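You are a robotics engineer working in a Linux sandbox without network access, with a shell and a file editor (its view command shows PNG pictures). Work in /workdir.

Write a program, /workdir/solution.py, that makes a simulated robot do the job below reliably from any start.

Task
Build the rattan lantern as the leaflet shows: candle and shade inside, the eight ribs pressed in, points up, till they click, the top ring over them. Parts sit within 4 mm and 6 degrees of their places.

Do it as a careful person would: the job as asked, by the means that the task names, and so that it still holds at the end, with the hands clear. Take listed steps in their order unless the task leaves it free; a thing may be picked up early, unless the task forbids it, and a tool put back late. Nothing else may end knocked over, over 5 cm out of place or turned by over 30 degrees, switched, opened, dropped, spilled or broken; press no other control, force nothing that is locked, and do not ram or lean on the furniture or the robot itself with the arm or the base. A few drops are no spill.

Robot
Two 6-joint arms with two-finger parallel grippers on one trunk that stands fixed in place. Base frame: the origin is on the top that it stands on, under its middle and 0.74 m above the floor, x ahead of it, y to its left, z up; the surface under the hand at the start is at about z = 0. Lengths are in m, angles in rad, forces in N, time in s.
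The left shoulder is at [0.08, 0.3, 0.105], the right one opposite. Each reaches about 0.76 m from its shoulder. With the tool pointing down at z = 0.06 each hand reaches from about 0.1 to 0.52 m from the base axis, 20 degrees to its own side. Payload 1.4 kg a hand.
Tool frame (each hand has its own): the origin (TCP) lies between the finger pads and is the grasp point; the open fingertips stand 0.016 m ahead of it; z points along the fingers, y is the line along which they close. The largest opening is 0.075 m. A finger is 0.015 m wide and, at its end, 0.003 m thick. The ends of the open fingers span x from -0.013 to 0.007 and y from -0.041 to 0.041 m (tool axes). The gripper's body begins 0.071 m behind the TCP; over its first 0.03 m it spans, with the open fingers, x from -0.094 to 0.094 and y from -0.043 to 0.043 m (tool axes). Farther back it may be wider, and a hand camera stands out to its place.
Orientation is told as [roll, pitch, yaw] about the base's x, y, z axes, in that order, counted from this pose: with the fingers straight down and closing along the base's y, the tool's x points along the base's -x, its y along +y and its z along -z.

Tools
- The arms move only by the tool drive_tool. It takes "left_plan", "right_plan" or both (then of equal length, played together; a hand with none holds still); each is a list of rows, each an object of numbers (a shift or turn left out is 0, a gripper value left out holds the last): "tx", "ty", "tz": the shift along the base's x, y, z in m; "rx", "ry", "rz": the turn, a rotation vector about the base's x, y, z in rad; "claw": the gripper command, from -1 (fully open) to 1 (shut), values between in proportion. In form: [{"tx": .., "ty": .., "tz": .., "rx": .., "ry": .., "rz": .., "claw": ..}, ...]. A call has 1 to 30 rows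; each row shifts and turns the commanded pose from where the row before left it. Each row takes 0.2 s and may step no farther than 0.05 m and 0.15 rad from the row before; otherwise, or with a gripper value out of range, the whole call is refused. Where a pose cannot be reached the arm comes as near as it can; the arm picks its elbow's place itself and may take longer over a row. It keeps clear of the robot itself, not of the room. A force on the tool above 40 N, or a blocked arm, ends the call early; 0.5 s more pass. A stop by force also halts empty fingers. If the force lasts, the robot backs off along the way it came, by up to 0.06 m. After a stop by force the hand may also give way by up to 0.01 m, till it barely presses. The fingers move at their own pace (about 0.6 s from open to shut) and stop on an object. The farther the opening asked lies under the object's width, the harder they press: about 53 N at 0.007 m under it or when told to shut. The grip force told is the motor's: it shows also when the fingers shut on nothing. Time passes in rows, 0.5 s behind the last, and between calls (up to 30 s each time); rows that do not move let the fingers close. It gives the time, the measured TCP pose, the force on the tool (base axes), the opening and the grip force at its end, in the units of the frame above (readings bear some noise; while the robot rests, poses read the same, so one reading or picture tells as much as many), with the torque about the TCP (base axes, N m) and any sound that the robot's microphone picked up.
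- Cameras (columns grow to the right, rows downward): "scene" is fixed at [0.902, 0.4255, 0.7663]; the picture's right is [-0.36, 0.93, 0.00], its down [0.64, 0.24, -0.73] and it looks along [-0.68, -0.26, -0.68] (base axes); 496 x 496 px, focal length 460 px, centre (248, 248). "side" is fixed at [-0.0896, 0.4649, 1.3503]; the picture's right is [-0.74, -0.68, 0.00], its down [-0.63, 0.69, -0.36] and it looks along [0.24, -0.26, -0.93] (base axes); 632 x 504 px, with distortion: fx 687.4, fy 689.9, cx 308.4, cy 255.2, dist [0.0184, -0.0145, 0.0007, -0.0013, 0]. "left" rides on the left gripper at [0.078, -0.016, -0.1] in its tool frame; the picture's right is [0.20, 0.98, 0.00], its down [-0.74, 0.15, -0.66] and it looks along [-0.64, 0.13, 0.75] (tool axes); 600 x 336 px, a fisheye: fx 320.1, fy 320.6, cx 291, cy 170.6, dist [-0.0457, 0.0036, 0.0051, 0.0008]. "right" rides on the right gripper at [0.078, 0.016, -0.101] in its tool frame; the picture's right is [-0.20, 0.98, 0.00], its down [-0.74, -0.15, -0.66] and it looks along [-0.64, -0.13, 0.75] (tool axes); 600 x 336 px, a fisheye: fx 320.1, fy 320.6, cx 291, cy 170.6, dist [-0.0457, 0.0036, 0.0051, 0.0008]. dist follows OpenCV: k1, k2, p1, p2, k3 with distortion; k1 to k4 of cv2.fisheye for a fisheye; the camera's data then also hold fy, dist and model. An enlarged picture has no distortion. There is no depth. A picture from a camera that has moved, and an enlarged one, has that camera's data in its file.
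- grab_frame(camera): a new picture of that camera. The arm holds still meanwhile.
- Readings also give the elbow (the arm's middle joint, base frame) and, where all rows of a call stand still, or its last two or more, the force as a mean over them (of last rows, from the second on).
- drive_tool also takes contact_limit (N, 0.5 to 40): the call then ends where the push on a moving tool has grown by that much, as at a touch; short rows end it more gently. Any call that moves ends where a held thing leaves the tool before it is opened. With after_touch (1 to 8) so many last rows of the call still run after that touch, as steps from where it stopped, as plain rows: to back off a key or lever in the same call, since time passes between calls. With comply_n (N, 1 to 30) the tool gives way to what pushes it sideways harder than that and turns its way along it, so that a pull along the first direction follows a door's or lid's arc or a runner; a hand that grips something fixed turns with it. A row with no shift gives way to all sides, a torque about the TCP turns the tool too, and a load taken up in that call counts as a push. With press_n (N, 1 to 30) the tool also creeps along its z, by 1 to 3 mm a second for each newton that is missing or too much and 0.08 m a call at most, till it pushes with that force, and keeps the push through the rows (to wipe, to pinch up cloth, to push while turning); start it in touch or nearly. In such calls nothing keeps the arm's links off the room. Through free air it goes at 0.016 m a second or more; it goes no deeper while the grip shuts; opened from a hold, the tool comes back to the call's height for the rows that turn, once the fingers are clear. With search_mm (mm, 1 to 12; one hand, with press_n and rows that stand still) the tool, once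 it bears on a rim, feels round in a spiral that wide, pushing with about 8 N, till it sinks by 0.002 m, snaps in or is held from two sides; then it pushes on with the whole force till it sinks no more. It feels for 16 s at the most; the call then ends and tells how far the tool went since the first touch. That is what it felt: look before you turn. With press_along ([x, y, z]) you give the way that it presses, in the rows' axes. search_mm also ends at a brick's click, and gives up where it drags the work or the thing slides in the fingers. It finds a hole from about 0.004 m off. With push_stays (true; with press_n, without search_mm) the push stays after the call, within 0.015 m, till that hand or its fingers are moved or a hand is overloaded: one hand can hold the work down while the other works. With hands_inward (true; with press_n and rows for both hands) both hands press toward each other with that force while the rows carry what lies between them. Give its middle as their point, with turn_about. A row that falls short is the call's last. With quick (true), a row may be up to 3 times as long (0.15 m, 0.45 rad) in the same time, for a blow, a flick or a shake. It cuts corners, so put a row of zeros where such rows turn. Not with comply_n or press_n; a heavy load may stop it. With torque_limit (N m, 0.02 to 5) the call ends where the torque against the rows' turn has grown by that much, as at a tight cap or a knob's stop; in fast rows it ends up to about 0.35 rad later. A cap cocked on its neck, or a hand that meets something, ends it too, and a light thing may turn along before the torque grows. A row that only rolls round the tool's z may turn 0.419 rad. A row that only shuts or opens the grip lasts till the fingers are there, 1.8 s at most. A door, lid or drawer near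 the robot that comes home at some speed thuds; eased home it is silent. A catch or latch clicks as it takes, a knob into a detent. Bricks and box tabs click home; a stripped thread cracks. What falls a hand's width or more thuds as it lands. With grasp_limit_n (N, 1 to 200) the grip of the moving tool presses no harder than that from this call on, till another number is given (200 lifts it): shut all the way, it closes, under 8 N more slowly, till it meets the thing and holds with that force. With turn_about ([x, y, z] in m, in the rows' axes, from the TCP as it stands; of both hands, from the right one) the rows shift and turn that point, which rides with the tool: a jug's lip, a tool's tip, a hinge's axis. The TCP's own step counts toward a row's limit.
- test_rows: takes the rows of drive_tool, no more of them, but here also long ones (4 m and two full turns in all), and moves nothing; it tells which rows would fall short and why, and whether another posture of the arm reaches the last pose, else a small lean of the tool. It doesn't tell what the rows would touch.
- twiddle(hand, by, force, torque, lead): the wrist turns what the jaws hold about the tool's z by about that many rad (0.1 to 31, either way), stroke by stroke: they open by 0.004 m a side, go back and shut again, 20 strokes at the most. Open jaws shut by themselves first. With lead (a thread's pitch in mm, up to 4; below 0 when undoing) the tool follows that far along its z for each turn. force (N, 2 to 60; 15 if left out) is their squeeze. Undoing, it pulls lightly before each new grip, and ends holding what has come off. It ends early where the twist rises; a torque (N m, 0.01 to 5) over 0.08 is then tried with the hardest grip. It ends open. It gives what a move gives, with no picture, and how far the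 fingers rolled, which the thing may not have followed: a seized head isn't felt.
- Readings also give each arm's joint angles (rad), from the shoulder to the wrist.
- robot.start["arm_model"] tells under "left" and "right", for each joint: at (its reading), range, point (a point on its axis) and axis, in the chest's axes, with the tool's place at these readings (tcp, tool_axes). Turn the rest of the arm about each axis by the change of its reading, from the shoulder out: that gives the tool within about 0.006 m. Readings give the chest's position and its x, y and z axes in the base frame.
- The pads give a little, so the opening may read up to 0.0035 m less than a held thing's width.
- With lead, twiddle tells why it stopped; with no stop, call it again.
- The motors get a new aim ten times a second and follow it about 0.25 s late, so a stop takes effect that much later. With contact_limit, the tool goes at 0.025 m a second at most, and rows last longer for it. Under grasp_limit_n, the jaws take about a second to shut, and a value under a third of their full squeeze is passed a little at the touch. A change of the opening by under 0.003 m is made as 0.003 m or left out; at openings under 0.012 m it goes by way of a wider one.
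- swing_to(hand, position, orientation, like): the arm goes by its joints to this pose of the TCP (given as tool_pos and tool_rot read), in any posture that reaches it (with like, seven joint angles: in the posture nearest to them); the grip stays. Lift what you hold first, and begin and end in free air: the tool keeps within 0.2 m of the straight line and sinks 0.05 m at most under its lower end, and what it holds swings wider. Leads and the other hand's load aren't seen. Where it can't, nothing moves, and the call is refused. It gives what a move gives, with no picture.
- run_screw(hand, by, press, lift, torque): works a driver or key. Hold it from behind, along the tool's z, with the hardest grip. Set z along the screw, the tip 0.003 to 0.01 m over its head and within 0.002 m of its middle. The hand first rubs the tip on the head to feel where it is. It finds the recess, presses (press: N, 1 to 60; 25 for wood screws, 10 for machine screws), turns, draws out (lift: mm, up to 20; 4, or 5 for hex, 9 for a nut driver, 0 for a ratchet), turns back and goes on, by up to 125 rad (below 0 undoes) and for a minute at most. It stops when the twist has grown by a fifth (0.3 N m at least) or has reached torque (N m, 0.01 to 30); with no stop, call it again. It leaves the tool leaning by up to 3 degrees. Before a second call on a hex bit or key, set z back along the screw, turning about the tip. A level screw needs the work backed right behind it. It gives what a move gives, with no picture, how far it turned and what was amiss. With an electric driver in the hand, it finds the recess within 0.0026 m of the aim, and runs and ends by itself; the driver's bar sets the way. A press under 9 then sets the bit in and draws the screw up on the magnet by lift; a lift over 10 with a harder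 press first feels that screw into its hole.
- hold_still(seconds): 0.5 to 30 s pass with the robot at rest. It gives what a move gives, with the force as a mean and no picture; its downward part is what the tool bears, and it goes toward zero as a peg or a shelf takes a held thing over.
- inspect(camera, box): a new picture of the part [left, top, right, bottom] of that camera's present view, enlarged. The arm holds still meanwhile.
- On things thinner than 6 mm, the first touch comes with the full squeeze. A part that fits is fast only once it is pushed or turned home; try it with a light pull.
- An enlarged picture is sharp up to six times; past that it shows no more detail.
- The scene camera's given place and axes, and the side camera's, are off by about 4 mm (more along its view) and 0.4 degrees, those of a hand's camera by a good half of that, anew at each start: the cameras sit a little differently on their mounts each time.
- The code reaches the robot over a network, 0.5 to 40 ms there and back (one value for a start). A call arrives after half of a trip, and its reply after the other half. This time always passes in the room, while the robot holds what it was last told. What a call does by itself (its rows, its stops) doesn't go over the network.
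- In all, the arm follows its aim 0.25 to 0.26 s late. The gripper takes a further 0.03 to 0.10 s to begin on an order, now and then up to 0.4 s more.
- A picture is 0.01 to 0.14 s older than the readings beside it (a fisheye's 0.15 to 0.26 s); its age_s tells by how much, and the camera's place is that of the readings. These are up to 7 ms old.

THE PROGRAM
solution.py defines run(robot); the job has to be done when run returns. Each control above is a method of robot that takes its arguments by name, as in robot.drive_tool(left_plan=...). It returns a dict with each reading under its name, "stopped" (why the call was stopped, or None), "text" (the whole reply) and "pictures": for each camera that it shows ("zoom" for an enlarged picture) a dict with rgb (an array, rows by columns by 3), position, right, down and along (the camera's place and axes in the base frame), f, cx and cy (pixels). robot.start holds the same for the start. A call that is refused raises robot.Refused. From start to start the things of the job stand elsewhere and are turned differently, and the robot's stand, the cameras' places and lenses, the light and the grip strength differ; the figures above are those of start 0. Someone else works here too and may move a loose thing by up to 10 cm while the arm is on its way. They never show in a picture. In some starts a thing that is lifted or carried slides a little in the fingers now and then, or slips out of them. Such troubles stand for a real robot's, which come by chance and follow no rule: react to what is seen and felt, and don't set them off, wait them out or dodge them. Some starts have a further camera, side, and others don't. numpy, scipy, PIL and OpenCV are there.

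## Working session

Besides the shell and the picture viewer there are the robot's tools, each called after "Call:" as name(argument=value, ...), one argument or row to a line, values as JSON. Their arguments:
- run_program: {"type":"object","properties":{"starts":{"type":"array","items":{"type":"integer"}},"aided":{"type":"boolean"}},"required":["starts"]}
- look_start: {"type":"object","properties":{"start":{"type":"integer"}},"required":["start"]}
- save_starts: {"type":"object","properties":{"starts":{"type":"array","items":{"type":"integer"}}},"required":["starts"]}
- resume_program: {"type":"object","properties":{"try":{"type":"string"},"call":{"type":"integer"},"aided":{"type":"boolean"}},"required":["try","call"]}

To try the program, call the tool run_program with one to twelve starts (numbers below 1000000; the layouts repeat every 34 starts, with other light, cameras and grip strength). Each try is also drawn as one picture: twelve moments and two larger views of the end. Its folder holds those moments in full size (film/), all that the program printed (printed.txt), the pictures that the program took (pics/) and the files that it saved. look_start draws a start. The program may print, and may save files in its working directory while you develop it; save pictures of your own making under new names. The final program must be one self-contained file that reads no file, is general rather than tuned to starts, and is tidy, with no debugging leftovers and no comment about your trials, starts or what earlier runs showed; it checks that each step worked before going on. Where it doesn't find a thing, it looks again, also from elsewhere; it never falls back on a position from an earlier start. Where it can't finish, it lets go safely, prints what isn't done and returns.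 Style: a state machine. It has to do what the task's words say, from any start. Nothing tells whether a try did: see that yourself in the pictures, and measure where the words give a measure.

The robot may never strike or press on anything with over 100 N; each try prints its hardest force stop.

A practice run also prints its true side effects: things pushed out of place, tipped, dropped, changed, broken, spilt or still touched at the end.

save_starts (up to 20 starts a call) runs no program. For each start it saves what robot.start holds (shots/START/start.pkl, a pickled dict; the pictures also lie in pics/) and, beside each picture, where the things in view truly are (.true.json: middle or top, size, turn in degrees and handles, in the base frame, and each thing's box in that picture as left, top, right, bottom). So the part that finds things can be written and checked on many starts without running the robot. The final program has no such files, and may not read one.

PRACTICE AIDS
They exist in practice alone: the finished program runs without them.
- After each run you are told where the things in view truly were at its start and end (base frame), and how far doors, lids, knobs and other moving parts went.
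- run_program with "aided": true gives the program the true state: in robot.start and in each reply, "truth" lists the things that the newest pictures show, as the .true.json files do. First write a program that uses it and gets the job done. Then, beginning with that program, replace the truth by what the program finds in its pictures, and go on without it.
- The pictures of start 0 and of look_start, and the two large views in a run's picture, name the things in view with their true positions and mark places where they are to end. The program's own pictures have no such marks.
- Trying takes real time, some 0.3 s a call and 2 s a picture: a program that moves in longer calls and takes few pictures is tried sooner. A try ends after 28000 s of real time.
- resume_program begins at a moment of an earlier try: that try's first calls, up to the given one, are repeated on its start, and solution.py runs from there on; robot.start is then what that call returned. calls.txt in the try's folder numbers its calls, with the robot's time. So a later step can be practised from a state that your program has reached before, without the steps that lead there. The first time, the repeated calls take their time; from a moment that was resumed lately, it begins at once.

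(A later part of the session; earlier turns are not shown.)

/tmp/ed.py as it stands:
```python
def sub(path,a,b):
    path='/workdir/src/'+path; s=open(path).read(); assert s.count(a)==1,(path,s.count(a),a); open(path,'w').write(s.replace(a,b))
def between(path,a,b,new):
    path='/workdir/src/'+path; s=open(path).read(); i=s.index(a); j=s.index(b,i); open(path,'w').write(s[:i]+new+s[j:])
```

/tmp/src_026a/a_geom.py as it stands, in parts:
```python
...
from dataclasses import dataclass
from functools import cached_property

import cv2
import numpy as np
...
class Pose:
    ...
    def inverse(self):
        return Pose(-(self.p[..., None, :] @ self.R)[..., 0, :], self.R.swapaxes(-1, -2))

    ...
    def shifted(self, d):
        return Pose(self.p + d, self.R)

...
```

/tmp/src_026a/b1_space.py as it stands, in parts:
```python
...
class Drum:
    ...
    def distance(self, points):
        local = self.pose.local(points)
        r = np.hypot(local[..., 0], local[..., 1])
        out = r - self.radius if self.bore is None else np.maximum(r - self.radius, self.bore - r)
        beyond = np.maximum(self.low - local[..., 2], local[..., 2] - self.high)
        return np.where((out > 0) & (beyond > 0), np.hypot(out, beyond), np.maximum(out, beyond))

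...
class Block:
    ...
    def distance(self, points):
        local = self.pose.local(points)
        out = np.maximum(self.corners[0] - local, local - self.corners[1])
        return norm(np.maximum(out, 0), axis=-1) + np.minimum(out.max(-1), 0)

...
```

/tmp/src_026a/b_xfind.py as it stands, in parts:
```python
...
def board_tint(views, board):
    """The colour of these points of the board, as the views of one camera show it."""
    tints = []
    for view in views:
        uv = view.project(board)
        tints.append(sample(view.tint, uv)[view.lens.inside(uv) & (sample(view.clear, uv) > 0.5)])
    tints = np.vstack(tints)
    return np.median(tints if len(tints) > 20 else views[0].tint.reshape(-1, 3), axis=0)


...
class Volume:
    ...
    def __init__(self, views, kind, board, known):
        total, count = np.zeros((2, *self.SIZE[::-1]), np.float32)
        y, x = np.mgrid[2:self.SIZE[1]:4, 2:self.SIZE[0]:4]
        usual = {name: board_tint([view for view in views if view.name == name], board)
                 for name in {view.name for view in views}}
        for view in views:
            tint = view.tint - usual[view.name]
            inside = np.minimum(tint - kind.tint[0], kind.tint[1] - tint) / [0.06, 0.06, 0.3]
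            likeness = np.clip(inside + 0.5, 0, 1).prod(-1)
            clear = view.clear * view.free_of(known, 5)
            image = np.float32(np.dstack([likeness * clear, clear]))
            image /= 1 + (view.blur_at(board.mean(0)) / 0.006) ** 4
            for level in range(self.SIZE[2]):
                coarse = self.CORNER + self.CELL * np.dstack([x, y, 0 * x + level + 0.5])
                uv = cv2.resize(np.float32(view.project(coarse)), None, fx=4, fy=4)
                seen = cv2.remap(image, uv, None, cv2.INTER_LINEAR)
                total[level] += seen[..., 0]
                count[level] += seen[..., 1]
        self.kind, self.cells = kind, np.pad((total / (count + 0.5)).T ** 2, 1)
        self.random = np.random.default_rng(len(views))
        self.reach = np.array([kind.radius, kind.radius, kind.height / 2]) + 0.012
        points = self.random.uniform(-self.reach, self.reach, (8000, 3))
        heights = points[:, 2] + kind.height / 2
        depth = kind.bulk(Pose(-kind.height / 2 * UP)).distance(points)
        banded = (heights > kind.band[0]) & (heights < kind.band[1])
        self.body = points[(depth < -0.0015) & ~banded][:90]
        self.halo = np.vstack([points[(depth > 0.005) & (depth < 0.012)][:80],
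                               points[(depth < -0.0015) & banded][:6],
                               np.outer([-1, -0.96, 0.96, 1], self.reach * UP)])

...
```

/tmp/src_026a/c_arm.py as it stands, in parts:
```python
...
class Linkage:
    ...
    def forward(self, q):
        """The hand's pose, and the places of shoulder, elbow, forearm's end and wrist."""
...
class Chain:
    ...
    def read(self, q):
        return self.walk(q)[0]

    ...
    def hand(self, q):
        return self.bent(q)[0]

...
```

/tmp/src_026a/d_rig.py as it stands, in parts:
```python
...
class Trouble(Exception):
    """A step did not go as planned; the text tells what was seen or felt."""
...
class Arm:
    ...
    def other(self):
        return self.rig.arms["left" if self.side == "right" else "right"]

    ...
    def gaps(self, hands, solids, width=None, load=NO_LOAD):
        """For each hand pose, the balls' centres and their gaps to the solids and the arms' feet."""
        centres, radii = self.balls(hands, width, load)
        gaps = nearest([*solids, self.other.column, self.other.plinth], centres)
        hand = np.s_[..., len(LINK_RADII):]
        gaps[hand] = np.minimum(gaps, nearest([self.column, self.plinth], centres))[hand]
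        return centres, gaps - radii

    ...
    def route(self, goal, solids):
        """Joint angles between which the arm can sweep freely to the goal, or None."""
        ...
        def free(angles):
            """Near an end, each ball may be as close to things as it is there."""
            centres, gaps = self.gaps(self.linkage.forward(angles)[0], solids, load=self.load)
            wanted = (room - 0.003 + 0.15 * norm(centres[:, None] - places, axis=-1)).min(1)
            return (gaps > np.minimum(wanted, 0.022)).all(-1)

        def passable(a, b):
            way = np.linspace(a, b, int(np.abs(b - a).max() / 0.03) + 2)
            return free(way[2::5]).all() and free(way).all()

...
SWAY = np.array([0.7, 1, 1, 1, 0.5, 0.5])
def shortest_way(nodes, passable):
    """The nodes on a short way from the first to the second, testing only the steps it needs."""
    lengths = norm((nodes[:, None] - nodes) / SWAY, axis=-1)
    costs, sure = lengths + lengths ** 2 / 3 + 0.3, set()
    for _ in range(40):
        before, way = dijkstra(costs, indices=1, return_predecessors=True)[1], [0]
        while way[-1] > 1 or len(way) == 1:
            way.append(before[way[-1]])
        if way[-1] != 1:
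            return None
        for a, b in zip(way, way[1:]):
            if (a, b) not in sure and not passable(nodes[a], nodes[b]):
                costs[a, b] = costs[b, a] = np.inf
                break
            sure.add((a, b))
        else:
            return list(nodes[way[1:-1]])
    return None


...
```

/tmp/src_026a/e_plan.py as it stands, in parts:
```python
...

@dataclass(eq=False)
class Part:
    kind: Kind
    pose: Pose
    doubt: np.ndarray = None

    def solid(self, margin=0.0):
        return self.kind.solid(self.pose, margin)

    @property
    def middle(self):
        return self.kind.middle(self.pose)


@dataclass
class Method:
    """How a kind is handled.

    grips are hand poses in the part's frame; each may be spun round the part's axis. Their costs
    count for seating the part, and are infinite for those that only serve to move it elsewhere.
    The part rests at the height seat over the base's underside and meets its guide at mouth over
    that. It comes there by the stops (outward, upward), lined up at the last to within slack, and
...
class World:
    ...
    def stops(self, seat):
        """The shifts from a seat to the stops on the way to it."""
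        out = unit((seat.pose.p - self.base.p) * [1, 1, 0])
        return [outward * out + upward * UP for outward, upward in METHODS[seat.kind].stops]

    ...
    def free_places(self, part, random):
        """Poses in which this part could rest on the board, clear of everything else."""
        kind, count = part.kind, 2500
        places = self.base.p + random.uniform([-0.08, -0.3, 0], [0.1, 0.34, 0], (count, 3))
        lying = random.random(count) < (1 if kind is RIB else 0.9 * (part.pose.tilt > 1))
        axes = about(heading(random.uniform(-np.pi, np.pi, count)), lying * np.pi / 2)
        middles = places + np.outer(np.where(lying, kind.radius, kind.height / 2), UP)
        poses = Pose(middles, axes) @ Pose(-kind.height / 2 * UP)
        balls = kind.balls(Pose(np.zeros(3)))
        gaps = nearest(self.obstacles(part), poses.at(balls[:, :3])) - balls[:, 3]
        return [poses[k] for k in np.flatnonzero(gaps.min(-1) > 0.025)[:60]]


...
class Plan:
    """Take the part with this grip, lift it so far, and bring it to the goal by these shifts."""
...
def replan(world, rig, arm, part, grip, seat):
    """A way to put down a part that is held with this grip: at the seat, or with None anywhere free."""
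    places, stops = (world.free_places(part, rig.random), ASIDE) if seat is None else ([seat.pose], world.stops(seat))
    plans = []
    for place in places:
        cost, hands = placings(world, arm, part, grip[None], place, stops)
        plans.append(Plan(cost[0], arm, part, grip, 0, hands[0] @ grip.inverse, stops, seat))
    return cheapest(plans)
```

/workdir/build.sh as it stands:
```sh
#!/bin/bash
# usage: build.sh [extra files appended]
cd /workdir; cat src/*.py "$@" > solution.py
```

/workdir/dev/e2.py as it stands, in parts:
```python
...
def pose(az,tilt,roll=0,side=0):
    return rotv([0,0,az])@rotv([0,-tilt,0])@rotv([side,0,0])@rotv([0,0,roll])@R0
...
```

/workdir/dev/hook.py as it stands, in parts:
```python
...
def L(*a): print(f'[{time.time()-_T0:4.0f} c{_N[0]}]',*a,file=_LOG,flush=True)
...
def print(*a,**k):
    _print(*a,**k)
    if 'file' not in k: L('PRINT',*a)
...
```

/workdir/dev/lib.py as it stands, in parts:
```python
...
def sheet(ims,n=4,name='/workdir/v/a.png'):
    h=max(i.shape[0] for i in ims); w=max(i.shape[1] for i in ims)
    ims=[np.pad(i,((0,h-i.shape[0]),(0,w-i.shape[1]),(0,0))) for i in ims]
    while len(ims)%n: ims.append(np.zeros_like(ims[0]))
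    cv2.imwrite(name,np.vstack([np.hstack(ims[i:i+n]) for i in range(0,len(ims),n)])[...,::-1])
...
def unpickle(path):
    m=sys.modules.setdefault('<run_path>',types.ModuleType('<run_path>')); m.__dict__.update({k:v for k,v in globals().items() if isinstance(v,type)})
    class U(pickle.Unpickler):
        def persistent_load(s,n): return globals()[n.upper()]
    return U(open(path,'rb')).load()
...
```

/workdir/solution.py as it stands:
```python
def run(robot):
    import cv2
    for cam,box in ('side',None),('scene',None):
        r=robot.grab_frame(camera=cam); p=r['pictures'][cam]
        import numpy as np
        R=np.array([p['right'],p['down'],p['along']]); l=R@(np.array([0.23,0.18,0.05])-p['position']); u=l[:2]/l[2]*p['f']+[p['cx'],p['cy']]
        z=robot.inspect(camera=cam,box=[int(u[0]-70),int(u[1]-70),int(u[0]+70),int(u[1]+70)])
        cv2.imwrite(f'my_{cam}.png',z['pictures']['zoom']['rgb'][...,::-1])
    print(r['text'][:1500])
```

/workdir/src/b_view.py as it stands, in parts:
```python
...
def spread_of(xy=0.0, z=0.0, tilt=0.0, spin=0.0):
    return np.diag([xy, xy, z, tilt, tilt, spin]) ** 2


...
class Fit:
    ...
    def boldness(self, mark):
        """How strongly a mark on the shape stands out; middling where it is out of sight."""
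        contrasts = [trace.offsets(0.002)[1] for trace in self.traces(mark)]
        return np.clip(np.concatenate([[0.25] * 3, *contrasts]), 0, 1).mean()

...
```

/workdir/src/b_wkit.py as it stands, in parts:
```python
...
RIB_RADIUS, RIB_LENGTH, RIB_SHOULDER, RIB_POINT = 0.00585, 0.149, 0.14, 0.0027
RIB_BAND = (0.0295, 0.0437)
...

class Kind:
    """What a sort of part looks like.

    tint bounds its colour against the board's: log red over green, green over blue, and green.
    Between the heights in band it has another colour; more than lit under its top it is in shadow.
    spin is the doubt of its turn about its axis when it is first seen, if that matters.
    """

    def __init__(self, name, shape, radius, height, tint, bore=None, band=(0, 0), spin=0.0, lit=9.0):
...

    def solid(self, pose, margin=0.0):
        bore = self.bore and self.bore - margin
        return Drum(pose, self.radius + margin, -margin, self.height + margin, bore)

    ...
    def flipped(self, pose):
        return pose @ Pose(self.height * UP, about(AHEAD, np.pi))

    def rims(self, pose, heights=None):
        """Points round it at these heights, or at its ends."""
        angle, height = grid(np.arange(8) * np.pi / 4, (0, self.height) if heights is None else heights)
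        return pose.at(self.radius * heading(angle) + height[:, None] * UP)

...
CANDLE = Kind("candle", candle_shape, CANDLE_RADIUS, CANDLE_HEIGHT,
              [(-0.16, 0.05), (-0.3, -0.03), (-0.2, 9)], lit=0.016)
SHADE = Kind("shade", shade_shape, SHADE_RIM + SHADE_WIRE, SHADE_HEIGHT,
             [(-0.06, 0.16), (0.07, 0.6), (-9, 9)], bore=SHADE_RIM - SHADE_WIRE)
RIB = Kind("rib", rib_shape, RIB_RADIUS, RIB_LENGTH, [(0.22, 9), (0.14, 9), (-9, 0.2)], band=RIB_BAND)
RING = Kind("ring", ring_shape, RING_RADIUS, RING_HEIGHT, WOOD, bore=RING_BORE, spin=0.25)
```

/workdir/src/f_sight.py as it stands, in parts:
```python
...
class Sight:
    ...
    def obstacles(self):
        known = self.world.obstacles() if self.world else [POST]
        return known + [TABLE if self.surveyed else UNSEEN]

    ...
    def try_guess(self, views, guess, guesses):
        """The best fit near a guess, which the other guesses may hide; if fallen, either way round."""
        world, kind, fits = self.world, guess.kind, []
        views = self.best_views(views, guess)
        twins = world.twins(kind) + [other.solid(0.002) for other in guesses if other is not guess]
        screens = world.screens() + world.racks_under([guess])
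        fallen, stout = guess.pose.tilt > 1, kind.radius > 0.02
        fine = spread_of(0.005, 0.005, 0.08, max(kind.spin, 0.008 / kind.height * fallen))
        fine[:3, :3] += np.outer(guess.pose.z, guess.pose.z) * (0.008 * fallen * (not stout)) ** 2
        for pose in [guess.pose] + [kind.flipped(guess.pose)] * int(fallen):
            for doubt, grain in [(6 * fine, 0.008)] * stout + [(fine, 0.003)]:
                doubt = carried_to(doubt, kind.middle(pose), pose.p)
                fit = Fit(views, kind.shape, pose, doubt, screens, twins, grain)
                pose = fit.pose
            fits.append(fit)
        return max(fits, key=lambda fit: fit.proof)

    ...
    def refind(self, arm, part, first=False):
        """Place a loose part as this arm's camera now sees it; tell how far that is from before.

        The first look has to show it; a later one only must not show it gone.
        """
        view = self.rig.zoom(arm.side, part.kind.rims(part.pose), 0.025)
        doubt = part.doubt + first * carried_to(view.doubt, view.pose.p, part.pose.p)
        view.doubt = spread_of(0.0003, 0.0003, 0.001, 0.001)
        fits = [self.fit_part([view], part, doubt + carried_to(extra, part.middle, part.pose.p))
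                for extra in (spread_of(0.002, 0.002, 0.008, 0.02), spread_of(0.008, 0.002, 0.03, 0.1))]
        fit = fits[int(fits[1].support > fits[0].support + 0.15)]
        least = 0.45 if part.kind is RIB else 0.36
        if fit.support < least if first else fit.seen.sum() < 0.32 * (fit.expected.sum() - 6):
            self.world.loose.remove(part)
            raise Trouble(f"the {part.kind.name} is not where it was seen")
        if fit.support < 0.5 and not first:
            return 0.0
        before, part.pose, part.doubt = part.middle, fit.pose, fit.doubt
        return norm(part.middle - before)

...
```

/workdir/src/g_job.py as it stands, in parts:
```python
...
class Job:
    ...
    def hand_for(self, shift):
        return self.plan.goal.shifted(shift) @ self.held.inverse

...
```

```bash
cd /workdir && python3 - <<'E'
exec(open('/tmp/ed.py').read())
between('b_wkit.py','class Kind:','    def solid(self','''@dataclass(eq=False)
class Kind:
    """What a sort of part looks like.

    tint bounds its colour against the board's: log red over green, green over blue, and green.
    Between the heights in band it has another colour; more than lit under its top it is in shadow.
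    spin is the doubt of its turn about its axis when it is first seen, if that matters.
    mark is the part of its shape that tells its ends apart, if they differ.
    """
    name: str
    shape: Callable
    radius: float
    height: float
    tint: list
    bore: float = None
    band: tuple = (0, 0)
    spin: float = 0.0
    lit: float = 9.0
    mark: Callable = None

''')
sub('b_wkit.py','''    def rims(self, pose, heights=None):
''','''    def rightness(self, fit):
        """How much bolder its mark shows where the fit has it than end over end."""
        if self.mark is None:
            return 0.0
        return fit.boldness(self.mark) - fit.boldness(lambda pose, eye: self.mark(self.flipped(pose), eye))

    def rims(self, pose, heights=None):
''')
sub('b_wkit.py',"(-0.2, 9)], lit=0.016)","(-0.2, 9)], lit=0.016, mark=flame)")
sub('b_wkit.py','''RIB = Kind("rib", rib_shape, RIB_RADIUS, RIB_LENGTH, [(0.22, 9), (0.14, 9), (-9, 0.2)], band=RIB_BAND)''',
'''RIB = Kind("rib", rib_shape, RIB_RADIUS, RIB_LENGTH,
           [(0.22, 9), (0.14, 9), (-9, 0.2)], band=RIB_BAND, mark=rib_band)''')
sub('a_geom.py','from functools import cached_property\n','from functools import cached_property\nfrom typing import Callable\n')
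sub('b_xfind.py','''            inside = np.minimum(tint - kind.tint[0], kind.tint[1] - tint) / [0.06, 0.06, 0.3]
''','''            inside = np.minimum(tint - low, high - tint) / [0.06, 0.06, 0.3]
''')
sub('b_xfind.py','''        for view in views:
            tint = view.tint - usual''','''        low, high = np.float32(kind.tint).T
        for view in views:
            tint = view.tint - usual''')
sub('f_sight.py',"return max(fits, key=lambda fit: fit.proof)","return max(fits, key=lambda fit: fit.proof + kind.rightness(fit))")
sub('f_sight.py','''        if fit.support < 0.5 and not first:
''','''        if part.pose.tilt > 1 and part.kind.rightness(fit) < -0.17:
            part.pose, part.doubt = part.kind.flipped(fit.pose), spread_of(0.003, 0.002, 0.03, 0.05)
            raise Trouble(f"the {part.kind.name} lies the other way round")
        if fit.support < 0.5 and not first:
''')
sub('e_plan.py','''        lying = random.random(count) < (1 if kind is RIB else 0.9 * (part.pose.tilt > 1))
''','''        lying = random.random(count) < max(0.9 * (part.pose.tilt > 1), {RIB: 1, CANDLE: 0.3}.get(kind, 0))
''')
sub('e_plan.py',"plans.append(Plan(cost[0], arm, part, grip, 0,","plans.append(Plan(cost[0] + 2 * place.tilt, arm, part, grip, 0,")
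E
cat >> dev/hook.py <<'E'
_rt=Kind.rightness
def _rightness(s,fit):
    r=_rt(s,fit)
    if s.mark and fit.pose.tilt>1: L(f'   rightness {r:.2f} own {fit.boldness(s.mark):.2f}')
    return r
Kind.rightness=_rightness
E
grep -n "no free way" -B12 runs/026_start68/log.txt | cut -c1-220 | head -60; grep -n "out of the left" -B14 runs/026_start80/log.txt | cut -c1-220;  grep -n "unsure" -B22 runs/026_start71/log.txt | cut -c1-220
```

```text
450-[ 508 c302]    f189 rib 0.87 le41/47 at [279.0, -97.9, 9.0] d [2.8, -0.5, -1.2] tilt [-0.1, 0.5] sd [1.2, 1.4, 0.4, 9.3]
451-[ 508 c302]    f190 rib 0.90 le43/48 at [280.1, -99.2, 8.8] d [3.9, -1.9, -1.3] tilt [-0.2, 0.7] sd [1.9, 2.5, 0.5, 22.1]
452-[ 508 c302]   refind False 3.2
453-[ 509 c303]    mv l err [0.2, 0.0, -0.3] lag [-5.3, 3.4, -9.7, 4.7, -5.4, -4.2] F [-0.6, 0.8, -0.1] 
454-[ 510 c304]    f191 rib 0.88 le43/49 at [278.7, -97.9, 9.8] d [-0.3, -0.0, 0.8] tilt [-0.0, 0.6] sd [1.1, 1.4, 0.3, 10.9]
455-[ 510 c304]    f192 rib 0.86 le42/49 at [279.0, -98.2, 9.8] d [0.0, -0.3, 0.8] tilt [-0.1, 0.6] sd [1.7, 2.3, 0.3, 22.1]
456-[ 510 c304]   refind False 0.9
457-[ 513 c306]    mv l err [-0.7, 0.7, 0.1] lag [-5.8, 6.8, -13.8, 6.0, -5.8, -5.3] F [0.4, -1.5, 1.5] 
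458-[ 513 c306] STATE carry rib left w10.6
459-[ 514 c306]    tr l False to [255.9, 208.5, 190.4] err [20.6, -300.3, 74.7]
460-[ 515 c307]    tr r True to [319.8, -450.0, 280.0] err [-1.6, -1.9, 1.4]
461-[ 516 c307]    tr l False to [255.9, 208.5, 190.4] err [20.5, -300.4, 74.6]
462:[ 516 c307] PRINT carry: the left arm has no free way
463-[ 516 c307] STATE recover rib left w10.6
464-[ 516 c307] STATE carry rib left w10.6
465-[ 517 c307]    tr l False to [255.9, 208.5, 190.4] err [20.5, -300.4, 74.6]
466-[ 519 c308]    tr r True to [319.8, -450.0, 280.0] err [-0.7, -2.3, 0.6]
467-[ 520 c308]    tr l False to [255.9, 208.5, 190.4] err [20.5, -300.4, 74.6]
468:[ 520 c308] PRINT carry: the left arm has no free way
218-[ 316 c150]   refind False 8.4
219-[ 317 c151]    mv l err [0.8, 0.4, -0.4] lag [1.7, 0.8, -3.3, 3.7, 2.4, 0.5] F [0.8, -2.1, 0.4] 
220-[ 318 c152]    f109 rib 0.67 le20/22 at [283.6, -330.1, 12.0] d [3.1, 1.6, 2.6] tilt [1.1, 0.1] sd [1.2, 2.7, 0.4, 10.6]
221-[ 318 c152]    f110 rib 0.67 le20/22 at [282.8, -326.8, 11.6] d [2.3, 4.9, 2.2] tilt [0.9, 0.1] sd [2.5, 6.2, 0.6, 27.6]
222-[ 318 c152]   refind False 4.2
223-[ 318 c152] STATE grasp rib left w32.1
224-[ 318 c153]    mv l err [-0.3, 0.0, 0.9] lag [1.5, 1.2, -1.7, 1.7, 3.2, 1.0] F [-0.3, 3.8, -1.1] 
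225-[ 319 c154]    f111 rib 0.63 le19/22 at [282.6, -331.7, 6.6] d [-1.0, -1.6, -5.3] tilt [1.0, -0.0] sd [1.3, 3.0, 0.6, 12.7]
226-[ 319 c154]    f112 rib 0.73 le22/25 at [284.7, -336.6, 7.5] d [1.1, -6.5, -4.4] tilt [1.1, -0.4] sd [2.4, 6.1, 0.9, 28.6]
227-[ 319 c154]   refind False 5.7
228-[ 320 c155]    mv l err [0.5, 0.5, 0.8] lag [1.5, 1.2, -1.7, 1.7, 3.2, 1.0] F [0.2, 2.1, -0.6] 
229-[ 321 c156]    f113 rib 0.73 le22/29 at [282.5, -333.5, 6.0] d [-0.1, -1.8, -0.6] tilt [0.9, -0.2] sd [1.2, 2.9, 0.9, 14.5]
230-[ 321 c156]    f114 rib 0.80 le24/30 at [283.5, -335.8, 6.9] d [0.9, -4.1, 0.3] tilt [1.0, -0.4] sd [2.0, 4.6, 1.0, 29.5]
231-[ 321 c156]   refind False 2.1
232:[ 322 c157] PRINT grasp: a pose is out of the left arm's reach
180-[ 261 c124]    f83 shape 0.96 ri91/95 eye 2.6 6.0
181-[ 261 c124]    f84 shade 0.71 sc89/125 ri84/120 at [323.2, 150.7, 30.7] d [0.1, -0.4, 0.2] tilt [-0.1, 0.0] sd [0.3, 0.3, 0.3, 3.8]
182-[ 262 c124] STATE choose 
183-[ 292 c124]   plan c1.2 right part [374.8, -205.6, 8.9] lean 59 lift 0.12 goal [-0.1, 57.0, 8.5] seat True q [56.0, 31.0, 76.0, 20.0, 61.0, -19.0]
184-[ 292 c124] STATE approach rib right w3.8
185-[ 299 c125]    tr r True to [456.1, -221.1, 191.1] err [0.5, 0.2, -1.1]
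186-[ 300 c126]    f85 rib 0.83 ri53/64 at [372.0, -205.1, 7.1] d [-2.8, 0.5, -1.8] tilt [0.4, 0.4] sd [0.5, 0.6, 1.2, 5.6]
187-[ 300 c126]    f86 rib 0.91 ri58/64 at [372.0, -205.3, 7.1] d [-2.9, 0.3, -1.7] tilt [0.4, 0.4] sd [0.5, 0.6, 1.4, 7.0]
188-[ 300 c126]   refind True 2.3
189-[ 302 c128]    tr r True to [306.9, -215.7, 182.2] err [1.1, 0.2, -1.9]
190-[ 303 c129]    f87 rib 0.65 ri19/26 at [372.1, -205.4, 13.6] d [0.1, -0.2, 6.5] tilt [0.5, 0.2] sd [2.1, 0.6, 0.4, 4.1]
191-[ 303 c129]    f88 rib 0.44 ri13/27 at [368.8, -207.6, 14.2] d [-3.3, -2.5, 7.2] tilt [0.2, 1.6] sd [6.9, 0.7, 0.4, 5.4]
192-[ 303 c129]   refind False 6.5
193-[ 303 c130]    mv r err [1.6, -0.3, -0.8] lag [3.3, -2.9, -2.2, 6.1, 2.4, 3.7] F [-0.8, -0.3, -0.6] 
194-[ 304 c131]    f89 rib 0.53 ri15/26 at [372.6, -207.0, 20.1] d [0.5, -1.7, 6.5] tilt [0.5, 0.5] sd [2.9, 0.6, 0.4, 4.5]
195-[ 304 c131]    f90 rib 0.45 ri13/30 at [375.6, -208.5, 21.1] d [3.5, -3.1, 7.5] tilt [0.4, 1.6] sd [7.0, 0.7, 0.4, 6.1]
196-[ 304 c131]   refind False 6.6
197-[ 305 c132]    mv r err [0.3, -0.3, -0.3] lag [7.0, -1.8, -4.3, 8.7, 6.9, 4.6] F [-0.3, 0.1, -0.7] 
198-[ 305 c133]    f91 rib 0.55 ri17/32 at [371.9, -207.3, 28.0] d [-0.7, -0.3, 7.9] tilt [0.4, 0.7] sd [3.2, 0.6, 0.4, 4.4]
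199-[ 306 c133]    f92 rib 0.57 ri17/31 at [371.9, -208.2, 28.0] d [-0.7, -1.1, 7.9] tilt [0.2, 1.1] sd [6.0, 0.7, 0.4, 6.5]
200-[ 306 c133]   refind False 7.9
201-[ 306 c134]    mv r err [-0.1, 0.0, -0.1] lag [11.2, -0.4, -5.4, 9.7, 13.9, 4.8] F [0.4, -0.4, -1.0] 
202:[ 306 c134] PRINT approach: the rib's place is unsure
```

```bash
cd /workdir && python3 - <<'E'
import cv2,glob,numpy as np
exec(open('/workdir/dev/lib.py').read())
fs=[f'runs/026_start71/f{n:03d}_rib_0.jpg' for n in (85,87,89,91)]+[f'runs/026_start80/f{n:03d}_rib_0.jpg' for n in (107,109,111,113)]
ims=[cv2.resize(cv2.imread(f),(400,400))[...,::-1] for f in fs]
sheet(ims,4)
E
sed -n 468,500p runs/026_start68/log.txt | cut -c1-200;  sed -n 232,245p runs/026_start80/log.txt | cut -c1-200
```

```text
[ 520 c308] PRINT carry: the left arm has no free way
[ 520 c308] STATE recover rib left w10.6
[ 520 c308] STATE carry rib left w10.6
[ 523 c309]    tr l True to [255.9, 208.5, 190.4] err [-3.3, -0.6, -2.9]
[ 528 c310]    tr r True to [262.2, 25.4, 105.6] err [-2.2, -1.5, 1.2]
[ 528 c310] STATE align rib left w10.6
[ 529 c311]    f193 shape 0.83 sc147/178 eye 3.0 2.2
[ 530 c312]    f194 shape 0.59 ri80/136 eye 1.4 6.7
[ 531 c313]    f195 shape 0.84 le26/31 eye 2.9 6.4
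[ 532 c313]    f196 rib 0.75 sc50/62 ri47/71 le26/33 at [248.0, 207.2, 52.9] d [-6.0, 0.0, 0.4] tilt [0.9, -0.1] sd [0.3, 0.2, 0.3, 2.9]
[ 532 c313]   miss rtz [-3.7, -1.2, -3.1] turn 0.9
[ 533 c314]    mv l err [-3.5, 0.4, -1.1] lag [-4.7, 7.8, -4.1, -5.8, -4.3, -2.2] F [-0.3, 0.3, -0.5] 
[ 534 c315]    f197 shape 0.79 ri94/120 eye 0.9 6.1
[ 535 c316]    f198 shape 0.73 le22/24 eye 2.2 5.9
[ 535 c316]    f199 rib 0.88 ri57/69 le34/35 at [270.3, 193.1, 33.6] d [0.8, 1.2, 0.2] tilt [0.2, -0.3] sd [0.2, 0.3, 0.3, 2.9]
[ 535 c316]   miss rtz [-3.9, -1.0, -1.1] turn 0.4
[ 536 c317]    mv l err [-1.2, 0.6, -0.2] lag [-5.7, 8.0, -2.5, -11.8, -6.0, 0.5] F [0.6, 0.2, 0.7] 
[ 537 c318]    f200 shape 0.86 ri100/116 eye 0.7 7.0
[ 538 c319]    f201 shape 0.67 le20/23 eye 1.7 6.5
[ 538 c319]    f202 rib 0.92 ri62/69 le31/32 at [272.0, 193.0, 34.2] d [0.2, 0.7, -0.1] tilt [0.1, -0.3] sd [0.3, 0.4, 0.3, 3.0]
[ 538 c319]   miss rtz [-2.1, 0.4, -0.2] turn 0.4
[ 539 c320]    mv l err [1.3, 0.6, 0.2] lag [-2.3, 3.3, 0.8, -13.0, -5.1, 2.6] F [-0.9, 0.2, 0.7] 
[ 540 c321]    f203 shape 0.86 ri100/116 eye 0.8 5.4
[ 541 c322]    f204 shape 0.60 le18/19 eye 2.2 5.8
[ 542 c322]    f205 rib 0.89 ri57/68 le32/32 at [274.2, 191.6, 34.3] d [-0.2, -0.2, -0.4] tilt [0.2, -0.0] sd [0.3, 0.4, 0.3, 3.0]
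[ 542 c322]   miss rtz [0.5, 1.2, 0.2] turn 0.2
[ 542 c322] STATE insert rib left w10.6
[ 542 c323]    mv l err [0.3, -0.4, -0.7] lag [-2.3, 6.8, -4.8, -6.4, -3.7, 2.6] F [-0.6, 0.7, 0.4] 
[ 543 c324]    mv l err [-0.1, -0.1, 0.7] lag [-2.3, 6.8, -4.8, -6.4, -3.7, 2.6] F [-0.3, -0.2, 0.3]  part rtz [0.1, 0.1, 5.7]
[ 543 c324] STATE press rib left w10.6
[ 546 c327]    !! left snap None [-0.6, 1.8, 10.7] 
[ 547 c328]    mv l err [0.3, -1.2, 3.7] lag [-2.3, 6.8, -4.8, -6.4, -3.7, 2.6] F [-4.0, 3.2, 7.4]  part rtz [2.9, -1.4, -1.4]
[ 547 c328] STATE release rib left w10.6
[ 322 c157] PRINT grasp: a pose is out of the left arm's reach
[ 322 c157] STATE recover rib left w10.5
[ 323 c158]    mv l err [-0.4, 0.4, -1.5] lag [1.6, 1.5, -3.8, 0.2, 4.7, 0.9] F [-1.9, 3.7, -0.3] 
[ 323 c158] STATE carry rib left w10.5
[ 324 c159]    tr l True to [376.3, -194.7, 192.9] err [-0.0, -0.3, -1.3]
[ 326 c160]    tr r True to [339.8, -353.7, 179.3] err [1.4, 0.0, 0.8]
[ 326 c160] STATE align rib left w10.5
[ 327 c161]    f115 shape 0.95 ri114/120 eye 2.0 7.6
[ 328 c161]    f116 rib 0.94 ri68/72 at [383.5, -191.6, 52.2] d [4.0, 6.3, -1.7] tilt [-0.3, -0.8] sd [1.0, 1.4, 1.5, 10.8]
[ 335 c163]    tr r True to [478.5, -249.4, 168.9] err [1.0, -0.0, 0.3]
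[ 336 c164]    f117 shape 0.90 ri73/81 eye 3.0 7.6
[ 336 c164]    f118 rib 0.78 ri64/71 ri55/82 at [381.5, -194.2, 55.1] d [1.9, 3.7, 1.1] tilt [-0.2, -0.8] sd [0.2, 0.2, 0.4, 2.8]
[ 336 c164]   miss rtz [-0.8, 0.1, -1.5] turn 0.8
[ 337 c165]    mv l err [0.8, 0.7, -1.2] lag [2.0, -0.1, -2.0, 1.0, 4.3, 6.4] F [1.7, -1.0, -0.2] 
```

View /workdir/v/a.png

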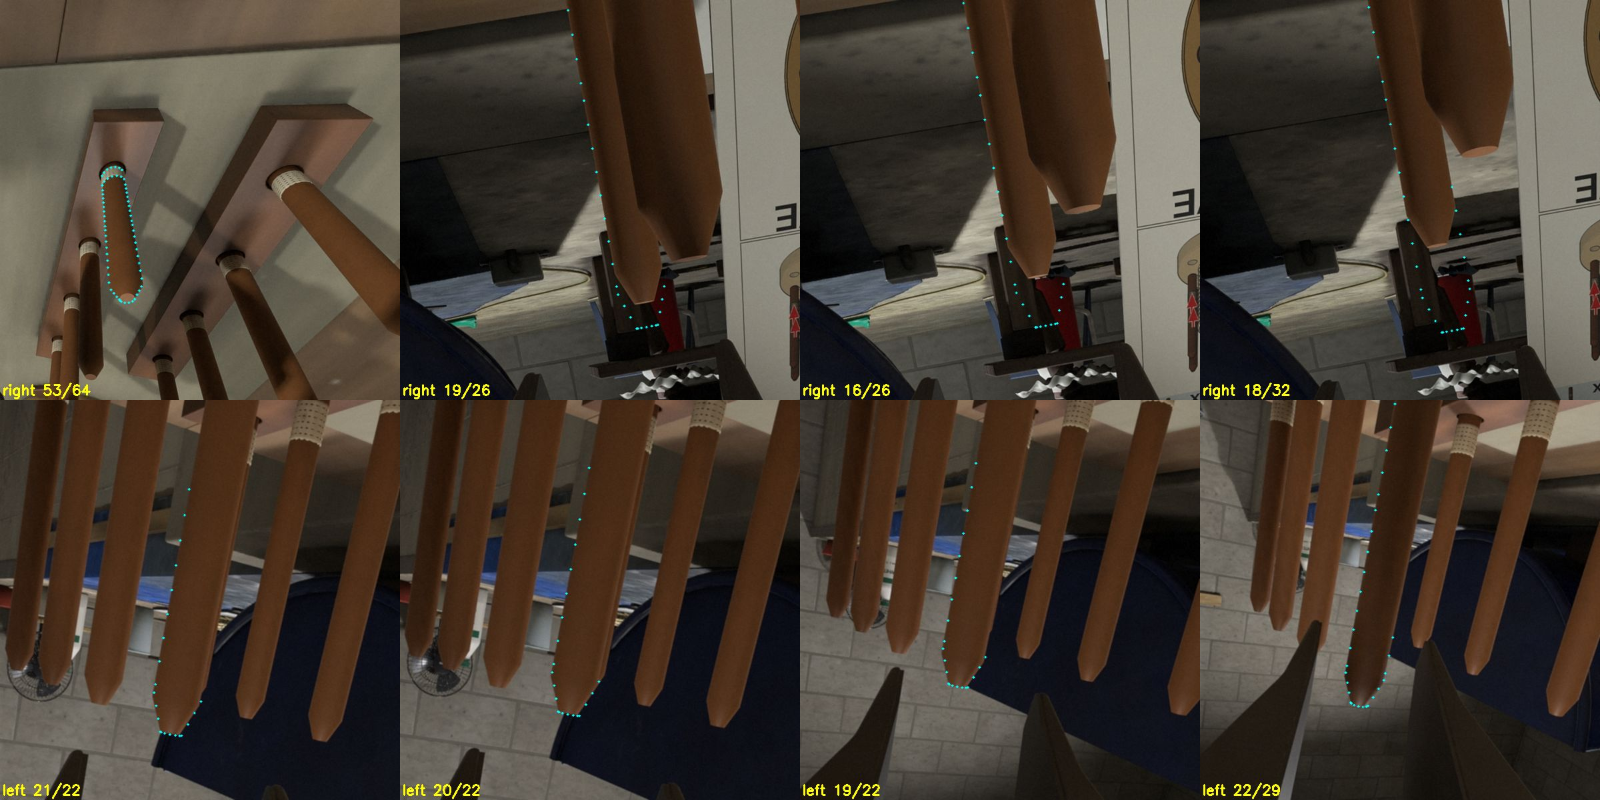

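```bash
cd /workdir && cat > /tmp/q.py <<'E'
exec(open('/workdir/dev/lib.py').read())
job,n,name=unpickle(sys.argv[1]); arm=job.plan.arm; goal=job.hand_for(job.plan.stops[0])
print(np.degrees(arm.q).round(),np.degrees(arm.linkage.inverse(goal)[0]).round(),arm.hand.p,goal.p)
sw=shortest_way
def shortest_way(nodes,passable):
    r=sw(nodes,passable); print(len(nodes),r is not None and len(r),end='; '); return r
for k in range(12):
    job.rig.random=np.random.default_rng(k); t=time.time(); r=arm.route(goal,job.sight.obstacles()); print(r is not None,round(time.time()-t,1),[ (arm.linkage.forward(v)[0].p*1e3).round().tolist() for v in r or []])
E
OMP_NUM_THREADS=1 python3 /tmp/q.py runs/026_start68/st_307_carry.pkl; grep -c "tr . False" runs/02[1-6]*/log.txt | tr '\n' ' '
```

```text
[63. 10. 69. 49. 93.  7.] [ 11. -37. 122.  58.  64. -30.] [ 0.28 -0.09  0.26] [0.26 0.21 0.19]
89 False; 96 False; 82 False; False 1.0 []
108 False; 96 False; 66 False; False 0.9 []
111 2; True 0.2 [[236.0, 77.0, 260.0], [229.0, 150.0, 204.0]]
86 False; 94 2; True 0.5 [[236.0, 65.0, 275.0], [249.0, 184.0, 166.0]]
88 False; 101 False; 79 2; True 0.9 [[273.0, 85.0, 263.0], [243.0, 137.0, 256.0]]
97 False; 95 1; True 0.4 [[205.0, 111.0, 215.0]]
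89 False; 102 False; 70 False; False 1.0 []
100 1; True 0.3 [[221.0, 106.0, 206.0]]
108 1; True 0.3 [[222.0, 116.0, 225.0]]
84 1; True 0.2 [[232.0, 113.0, 186.0]]
103 False; 108 False; 77 1; True 0.8 [[193.0, 83.0, 178.0]]
94 False; 97 False; 79 False; False 1.0 []
runs/021_start34/log.txt:1 runs/021_start36/log.txt:0 runs/021_start37/log.txt:1 runs/021_start38/log.txt:0 runs/021_start42/log.txt:0 runs/021_start52/log.txt:0 runs/021_start53/log.txt:1 runs/021_start62/log.txt:0 runs/021_start63/log.txt:0 runs/021_start64/log.txt:2 runs/022_start42/log.txt:0 runs/024_start34/log.txt:2 runs/024_start35/log.txt:0 runs/024_start36/log.txt:0 runs/024_start37/log.txt:1 runs/024_start38/log.txt:0 runs/024_start42/log.txt:0 runs/025_start34/log.txt:27 runs/025_start35/log.txt:0 runs/025_start36/log.txt:4 runs/025_start38/log.txt:3 runs/025_start53/log.txt:0 runs/025_start62/log.txt:3 runs/026_start68/log.txt:5 runs/026_start69/log.txt:0 runs/026_start71/log.txt:1 runs/026_start76/log.txt:0 runs/026_start80/log.txt:0 runs/026_start96/log.txt:1 
```

```bash
cd /workdir && python3 - <<'E'
exec(open('/tmp/ed.py').read())
between('d_rig.py','''        random = self.rig.random
        for scatter in 0.15, 0.25, 0.4:''','''            way = shortest_way''','''        random, rises = self.rig.random, np.outer([0.03, 0.06, 0.1, 0.14], UP)
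        above = [self.linkage.inverse(hand.shifted(rises))[0] for hand in (self.hand, goal)]
        for scatter in 0.15, 0.15, 0.25, 0.4:
            along = random.uniform(-0.1, 1.1, (200, 1))
            first, last = (random.choice(np.vstack([end, over]), 200) for end, over in zip(ends, above))
            nodes = np.vstack([*above, first + along * (last - first) + random.normal(0, scatter, (200, 6)) * SWAY])
            nodes = nodes[((nodes > low) & (nodes < high)).all(1)]
            nodes = nodes[self.linkage.inverse(self.linkage.forward(nodes)[0])[1] > 0.1]
            nodes = np.vstack([ends, nodes[free(nodes)]])
''')
E
OMP_NUM_THREADS=1 python3 /tmp/q.py runs/026_start68/st_307_carry.pkl
```

```text
[63. 10. 69. 49. 93.  7.] [ 11. -37. 122.  58.  64. -30.] [ 0.28 -0.09  0.26] [0.26 0.21 0.19]
97 False; 92 False; 83 False; 67 2; True 1.2 [[242.0, 173.0, 402.0], [296.0, 261.0, 313.0]]
99 2; True 0.2 [[219.0, 76.0, 303.0], [249.0, 166.0, 227.0]]
103 False; 104 False; 69 False; 55 False; False 1.3 []
85 False; 85 False; 77 False; 52 False; False 1.2 []
94 False; 86 False; 69 False; 51 False; False 1.3 []
97 False; 96 False; 77 False; 77 2; True 1.2 [[213.0, 11.0, 234.0], [231.0, 129.0, 227.0]]
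96 False; 90 False; 88 1; True 0.7 [[225.0, 89.0, 200.0]]
87 2; True 0.1 [[231.0, 106.0, 245.0], [255.0, 192.0, 206.0]]
95 2; True 0.3 [[234.0, 99.0, 238.0], [254.0, 174.0, 250.0]]
95 1; True 0.2 [[222.0, 128.0, 191.0]]
91 False; 105 2; True 0.6 [[214.0, 72.0, 231.0], [259.0, 198.0, 186.0]]
81 False; 80 False; 82 False; 52 2; True 1.1 [[251.0, 92.0, 397.0], [273.0, 233.0, 340.0]]
```

```bash
cd /workdir && cat > /tmp/q2.py <<'E'
exec(open('/workdir/dev/lib.py').read())
job,n,name=unpickle(sys.argv[1]); arm=job.plan.arm; goal=job.hand_for(job.plan.stops[0])
solids=job.sight.obstacles()+[arm.other.solid()]
print(np.degrees(arm.linkage.limits).round().tolist())
for nm,h in [('start',arm.hand),('goal',goal)]+[(f'up{d}',goal.shifted(d*UP)) for d in (.03,.06,.1,.14)]:
    c,g=arm.gaps(h,solids,load=arm.load); k=np.argsort(g)[:5]; q,room=arm.linkage.inverse(h)
    print(nm,np.degrees(q).round(),round(room,2),[(int(i),round(g[i]*1e3),type(solids[int(np.argmin([s.distance(c[i]) for s in solids]))]).__name__) for i in k])
sw=shortest_way
def shortest_way(nodes,passable):
    print(len(nodes),'to start',sum(passable(nodes[0],x) for x in nodes[2:]),'to goal',sum(passable(nodes[1],x) for x in nodes[2:]),'both',sum(passable(nodes[1],x) and passable(nodes[0],x) for x in nodes[2:]))
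    return None
arm.route(goal,job.sight.obstacles())
E
OMP_NUM_THREADS=1 python3 /tmp/q2.py runs/026_start68/st_307_carry.pkl
```

```text
[[-148.0, 173.0], [-88.0, 118.0], [2.0, 175.0], [-88.0, 88.0], [2.0, 178.0], [-118.0, 118.0]]
start [61. 12. 68. 54. 91.  1.] 0.59 [(73, 43, 'Drum'), (74, 43, 'Drum'), (75, 43, 'Drum'), (76, 46, 'Drum'), (77, 52, 'Drum')]
goal [ 11. -37. 122.  58.  64. -30.] 0.52 [(72, 14, 'Drum'), (73, 23, 'Drum'), (79, 29, 'Drum'), (78, 29, 'Drum'), (77, 29, 'Drum')]
up0.03 [ 11. -35. 114.  64.  64. -30.] 0.42 [(72, 14, 'Drum'), (76, 29, 'Drum'), (75, 29, 'Drum'), (74, 29, 'Drum'), (73, 29, 'Drum')]
up0.06 [ 11. -32. 105.  69.  64. -30.] 0.32 [(72, 19, 'Drum'), (74, 29, 'Drum'), (73, 29, 'Drum'), (75, 30, 'Drum'), (76, 35, 'Drum')]
up0.1 [ 11. -27.  92.  77.  64. -30.] 0.19 [(73, 35, 'Drum'), (74, 44, 'Drum'), (75, 47, 'Drum'), (72, 48, 'Drum'), (76, 53, 'Drum')]
up0.14 [ 11. -21.  77.  86.  64. -30.] 0.03 [(73, 53, 'Drum'), (74, 61, 'Drum'), (75, 71, 'Drum'), (76, 81, 'Drum'), (72, 84, 'Drum')]
86 to start 61 to goal 4 both 0
97 to start 72 to goal 4 both 0
82 to start 56 to goal 3 both 0
61 to start 46 to goal 4 both 1
```

```bash
cd /workdir && python3 - <<'E'
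exec(open('/tmp/ed.py').read())
between('d_rig.py','''        random, rises = self.rig.random''','''            nodes = nodes[((nodes > low)''','''        random = self.rig.random
        for scatter in 0.15, 0.2, 0.3, 0.45:
            along = random.uniform(-0.1, 1.1, (200, 1))
            spread = scatter * np.minimum(0.3 + 3 * np.abs(along * (1 - along)), 1) * SWAY
            nodes = random.normal(ends[0] + along * (ends[1] - ends[0]), spread)
''')
sub('d_rig.py',"    for _ in range(40):\n        before, way","    for _ in range(90):\n        before, way")
E
sed -n '/def route/,/return None/p' src/d_rig.py; OMP_NUM_THREADS=1 python3 /tmp/q.py runs/026_start68/st_307_carry.pkl
```

```text
    def route(self, goal, solids):
        """Joint angles between which the arm can sweep freely to the goal, or None."""
        solids = solids + [self.other.solid(load=self.other.load)]
        ends = self.linkage.inverse(self.hand)[0], self.linkage.inverse(goal)[0]
        low, high = self.linkage.limits.T + [[0.1], [-0.1]]
        places, room = self.gaps(self.linkage.forward(np.array(ends))[0], solids, load=self.load)

        def free(angles):
            """Near an end, each ball may be as close to things as it is there."""
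            centres, gaps = self.gaps(self.linkage.forward(angles)[0], solids, load=self.load)
            wanted = (room - 0.003 + 0.15 * norm(centres[:, None] - places, axis=-1)).min(1)
            return (gaps > np.minimum(wanted, 0.022)).all(-1)

        def passable(a, b):
            way = np.linspace(a, b, int(np.abs(b - a).max() / 0.03) + 2)
            return free(way[2::5]).all() and free(way).all()

        if passable(*ends):
            return []
        random = self.rig.random
        for scatter in 0.15, 0.2, 0.3, 0.45:
            along = random.uniform(-0.1, 1.1, (200, 1))
            spread = scatter * np.minimum(0.3 + 3 * np.abs(along * (1 - along)), 1) * SWAY
            nodes = random.normal(ends[0] + along * (ends[1] - ends[0]), spread)
            nodes = nodes[((nodes > low) & (nodes < high)).all(1)]
            nodes = nodes[self.linkage.inverse(self.linkage.forward(nodes)[0])[1] > 0.1]
            nodes = np.vstack([ends, nodes[free(nodes)]])
            way = shortest_way(nodes, passable)
            if way is not None:
                return way
        return None
[63. 10. 69. 49. 93.  7.] [ 11. -37. 122.  58.  64. -30.] [ 0.28 -0.09  0.26] [0.26 0.21 0.19]
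84 2; True 0.3 [[233.0, 64.0, 225.0], [233.0, 156.0, 198.0]]
107 False; 106 1; True 0.6 [[210.0, 104.0, 195.0]]
102 2; True 0.2 [[236.0, 77.0, 260.0], [230.0, 149.0, 204.0]]
93 False; 100 False; 84 False; 68 2; True 1.4 [[228.0, 47.0, 179.0], [224.0, 147.0, 193.0]]
86 False; 109 False; 103 False; 81 False; False 1.4 []
102 False; 104 2; True 0.5 [[224.0, 109.0, 220.0], [243.0, 178.0, 187.0]]
92 False; 106 1; True 0.7 [[214.0, 90.0, 201.0]]
101 1; True 0.2 [[221.0, 106.0, 206.0]]
107 1; True 0.2 [[222.0, 116.0, 225.0]]
82 1; True 0.1 [[232.0, 113.0, 186.0]]
101 False; 100 1; True 0.6 [[196.0, 94.0, 188.0]]
96 False; 102 2; True 0.6 [[239.0, 79.0, 222.0], [242.0, 163.0, 185.0]]
```

```bash
cd /workdir && ./build.sh dev/hook.py && python3 -c "import ast;ast.parse(open('solution.py').read())" && cat dev/opt.py
```

```text
_OPT.update(VIEWS=True,NOSIDE=True)
```

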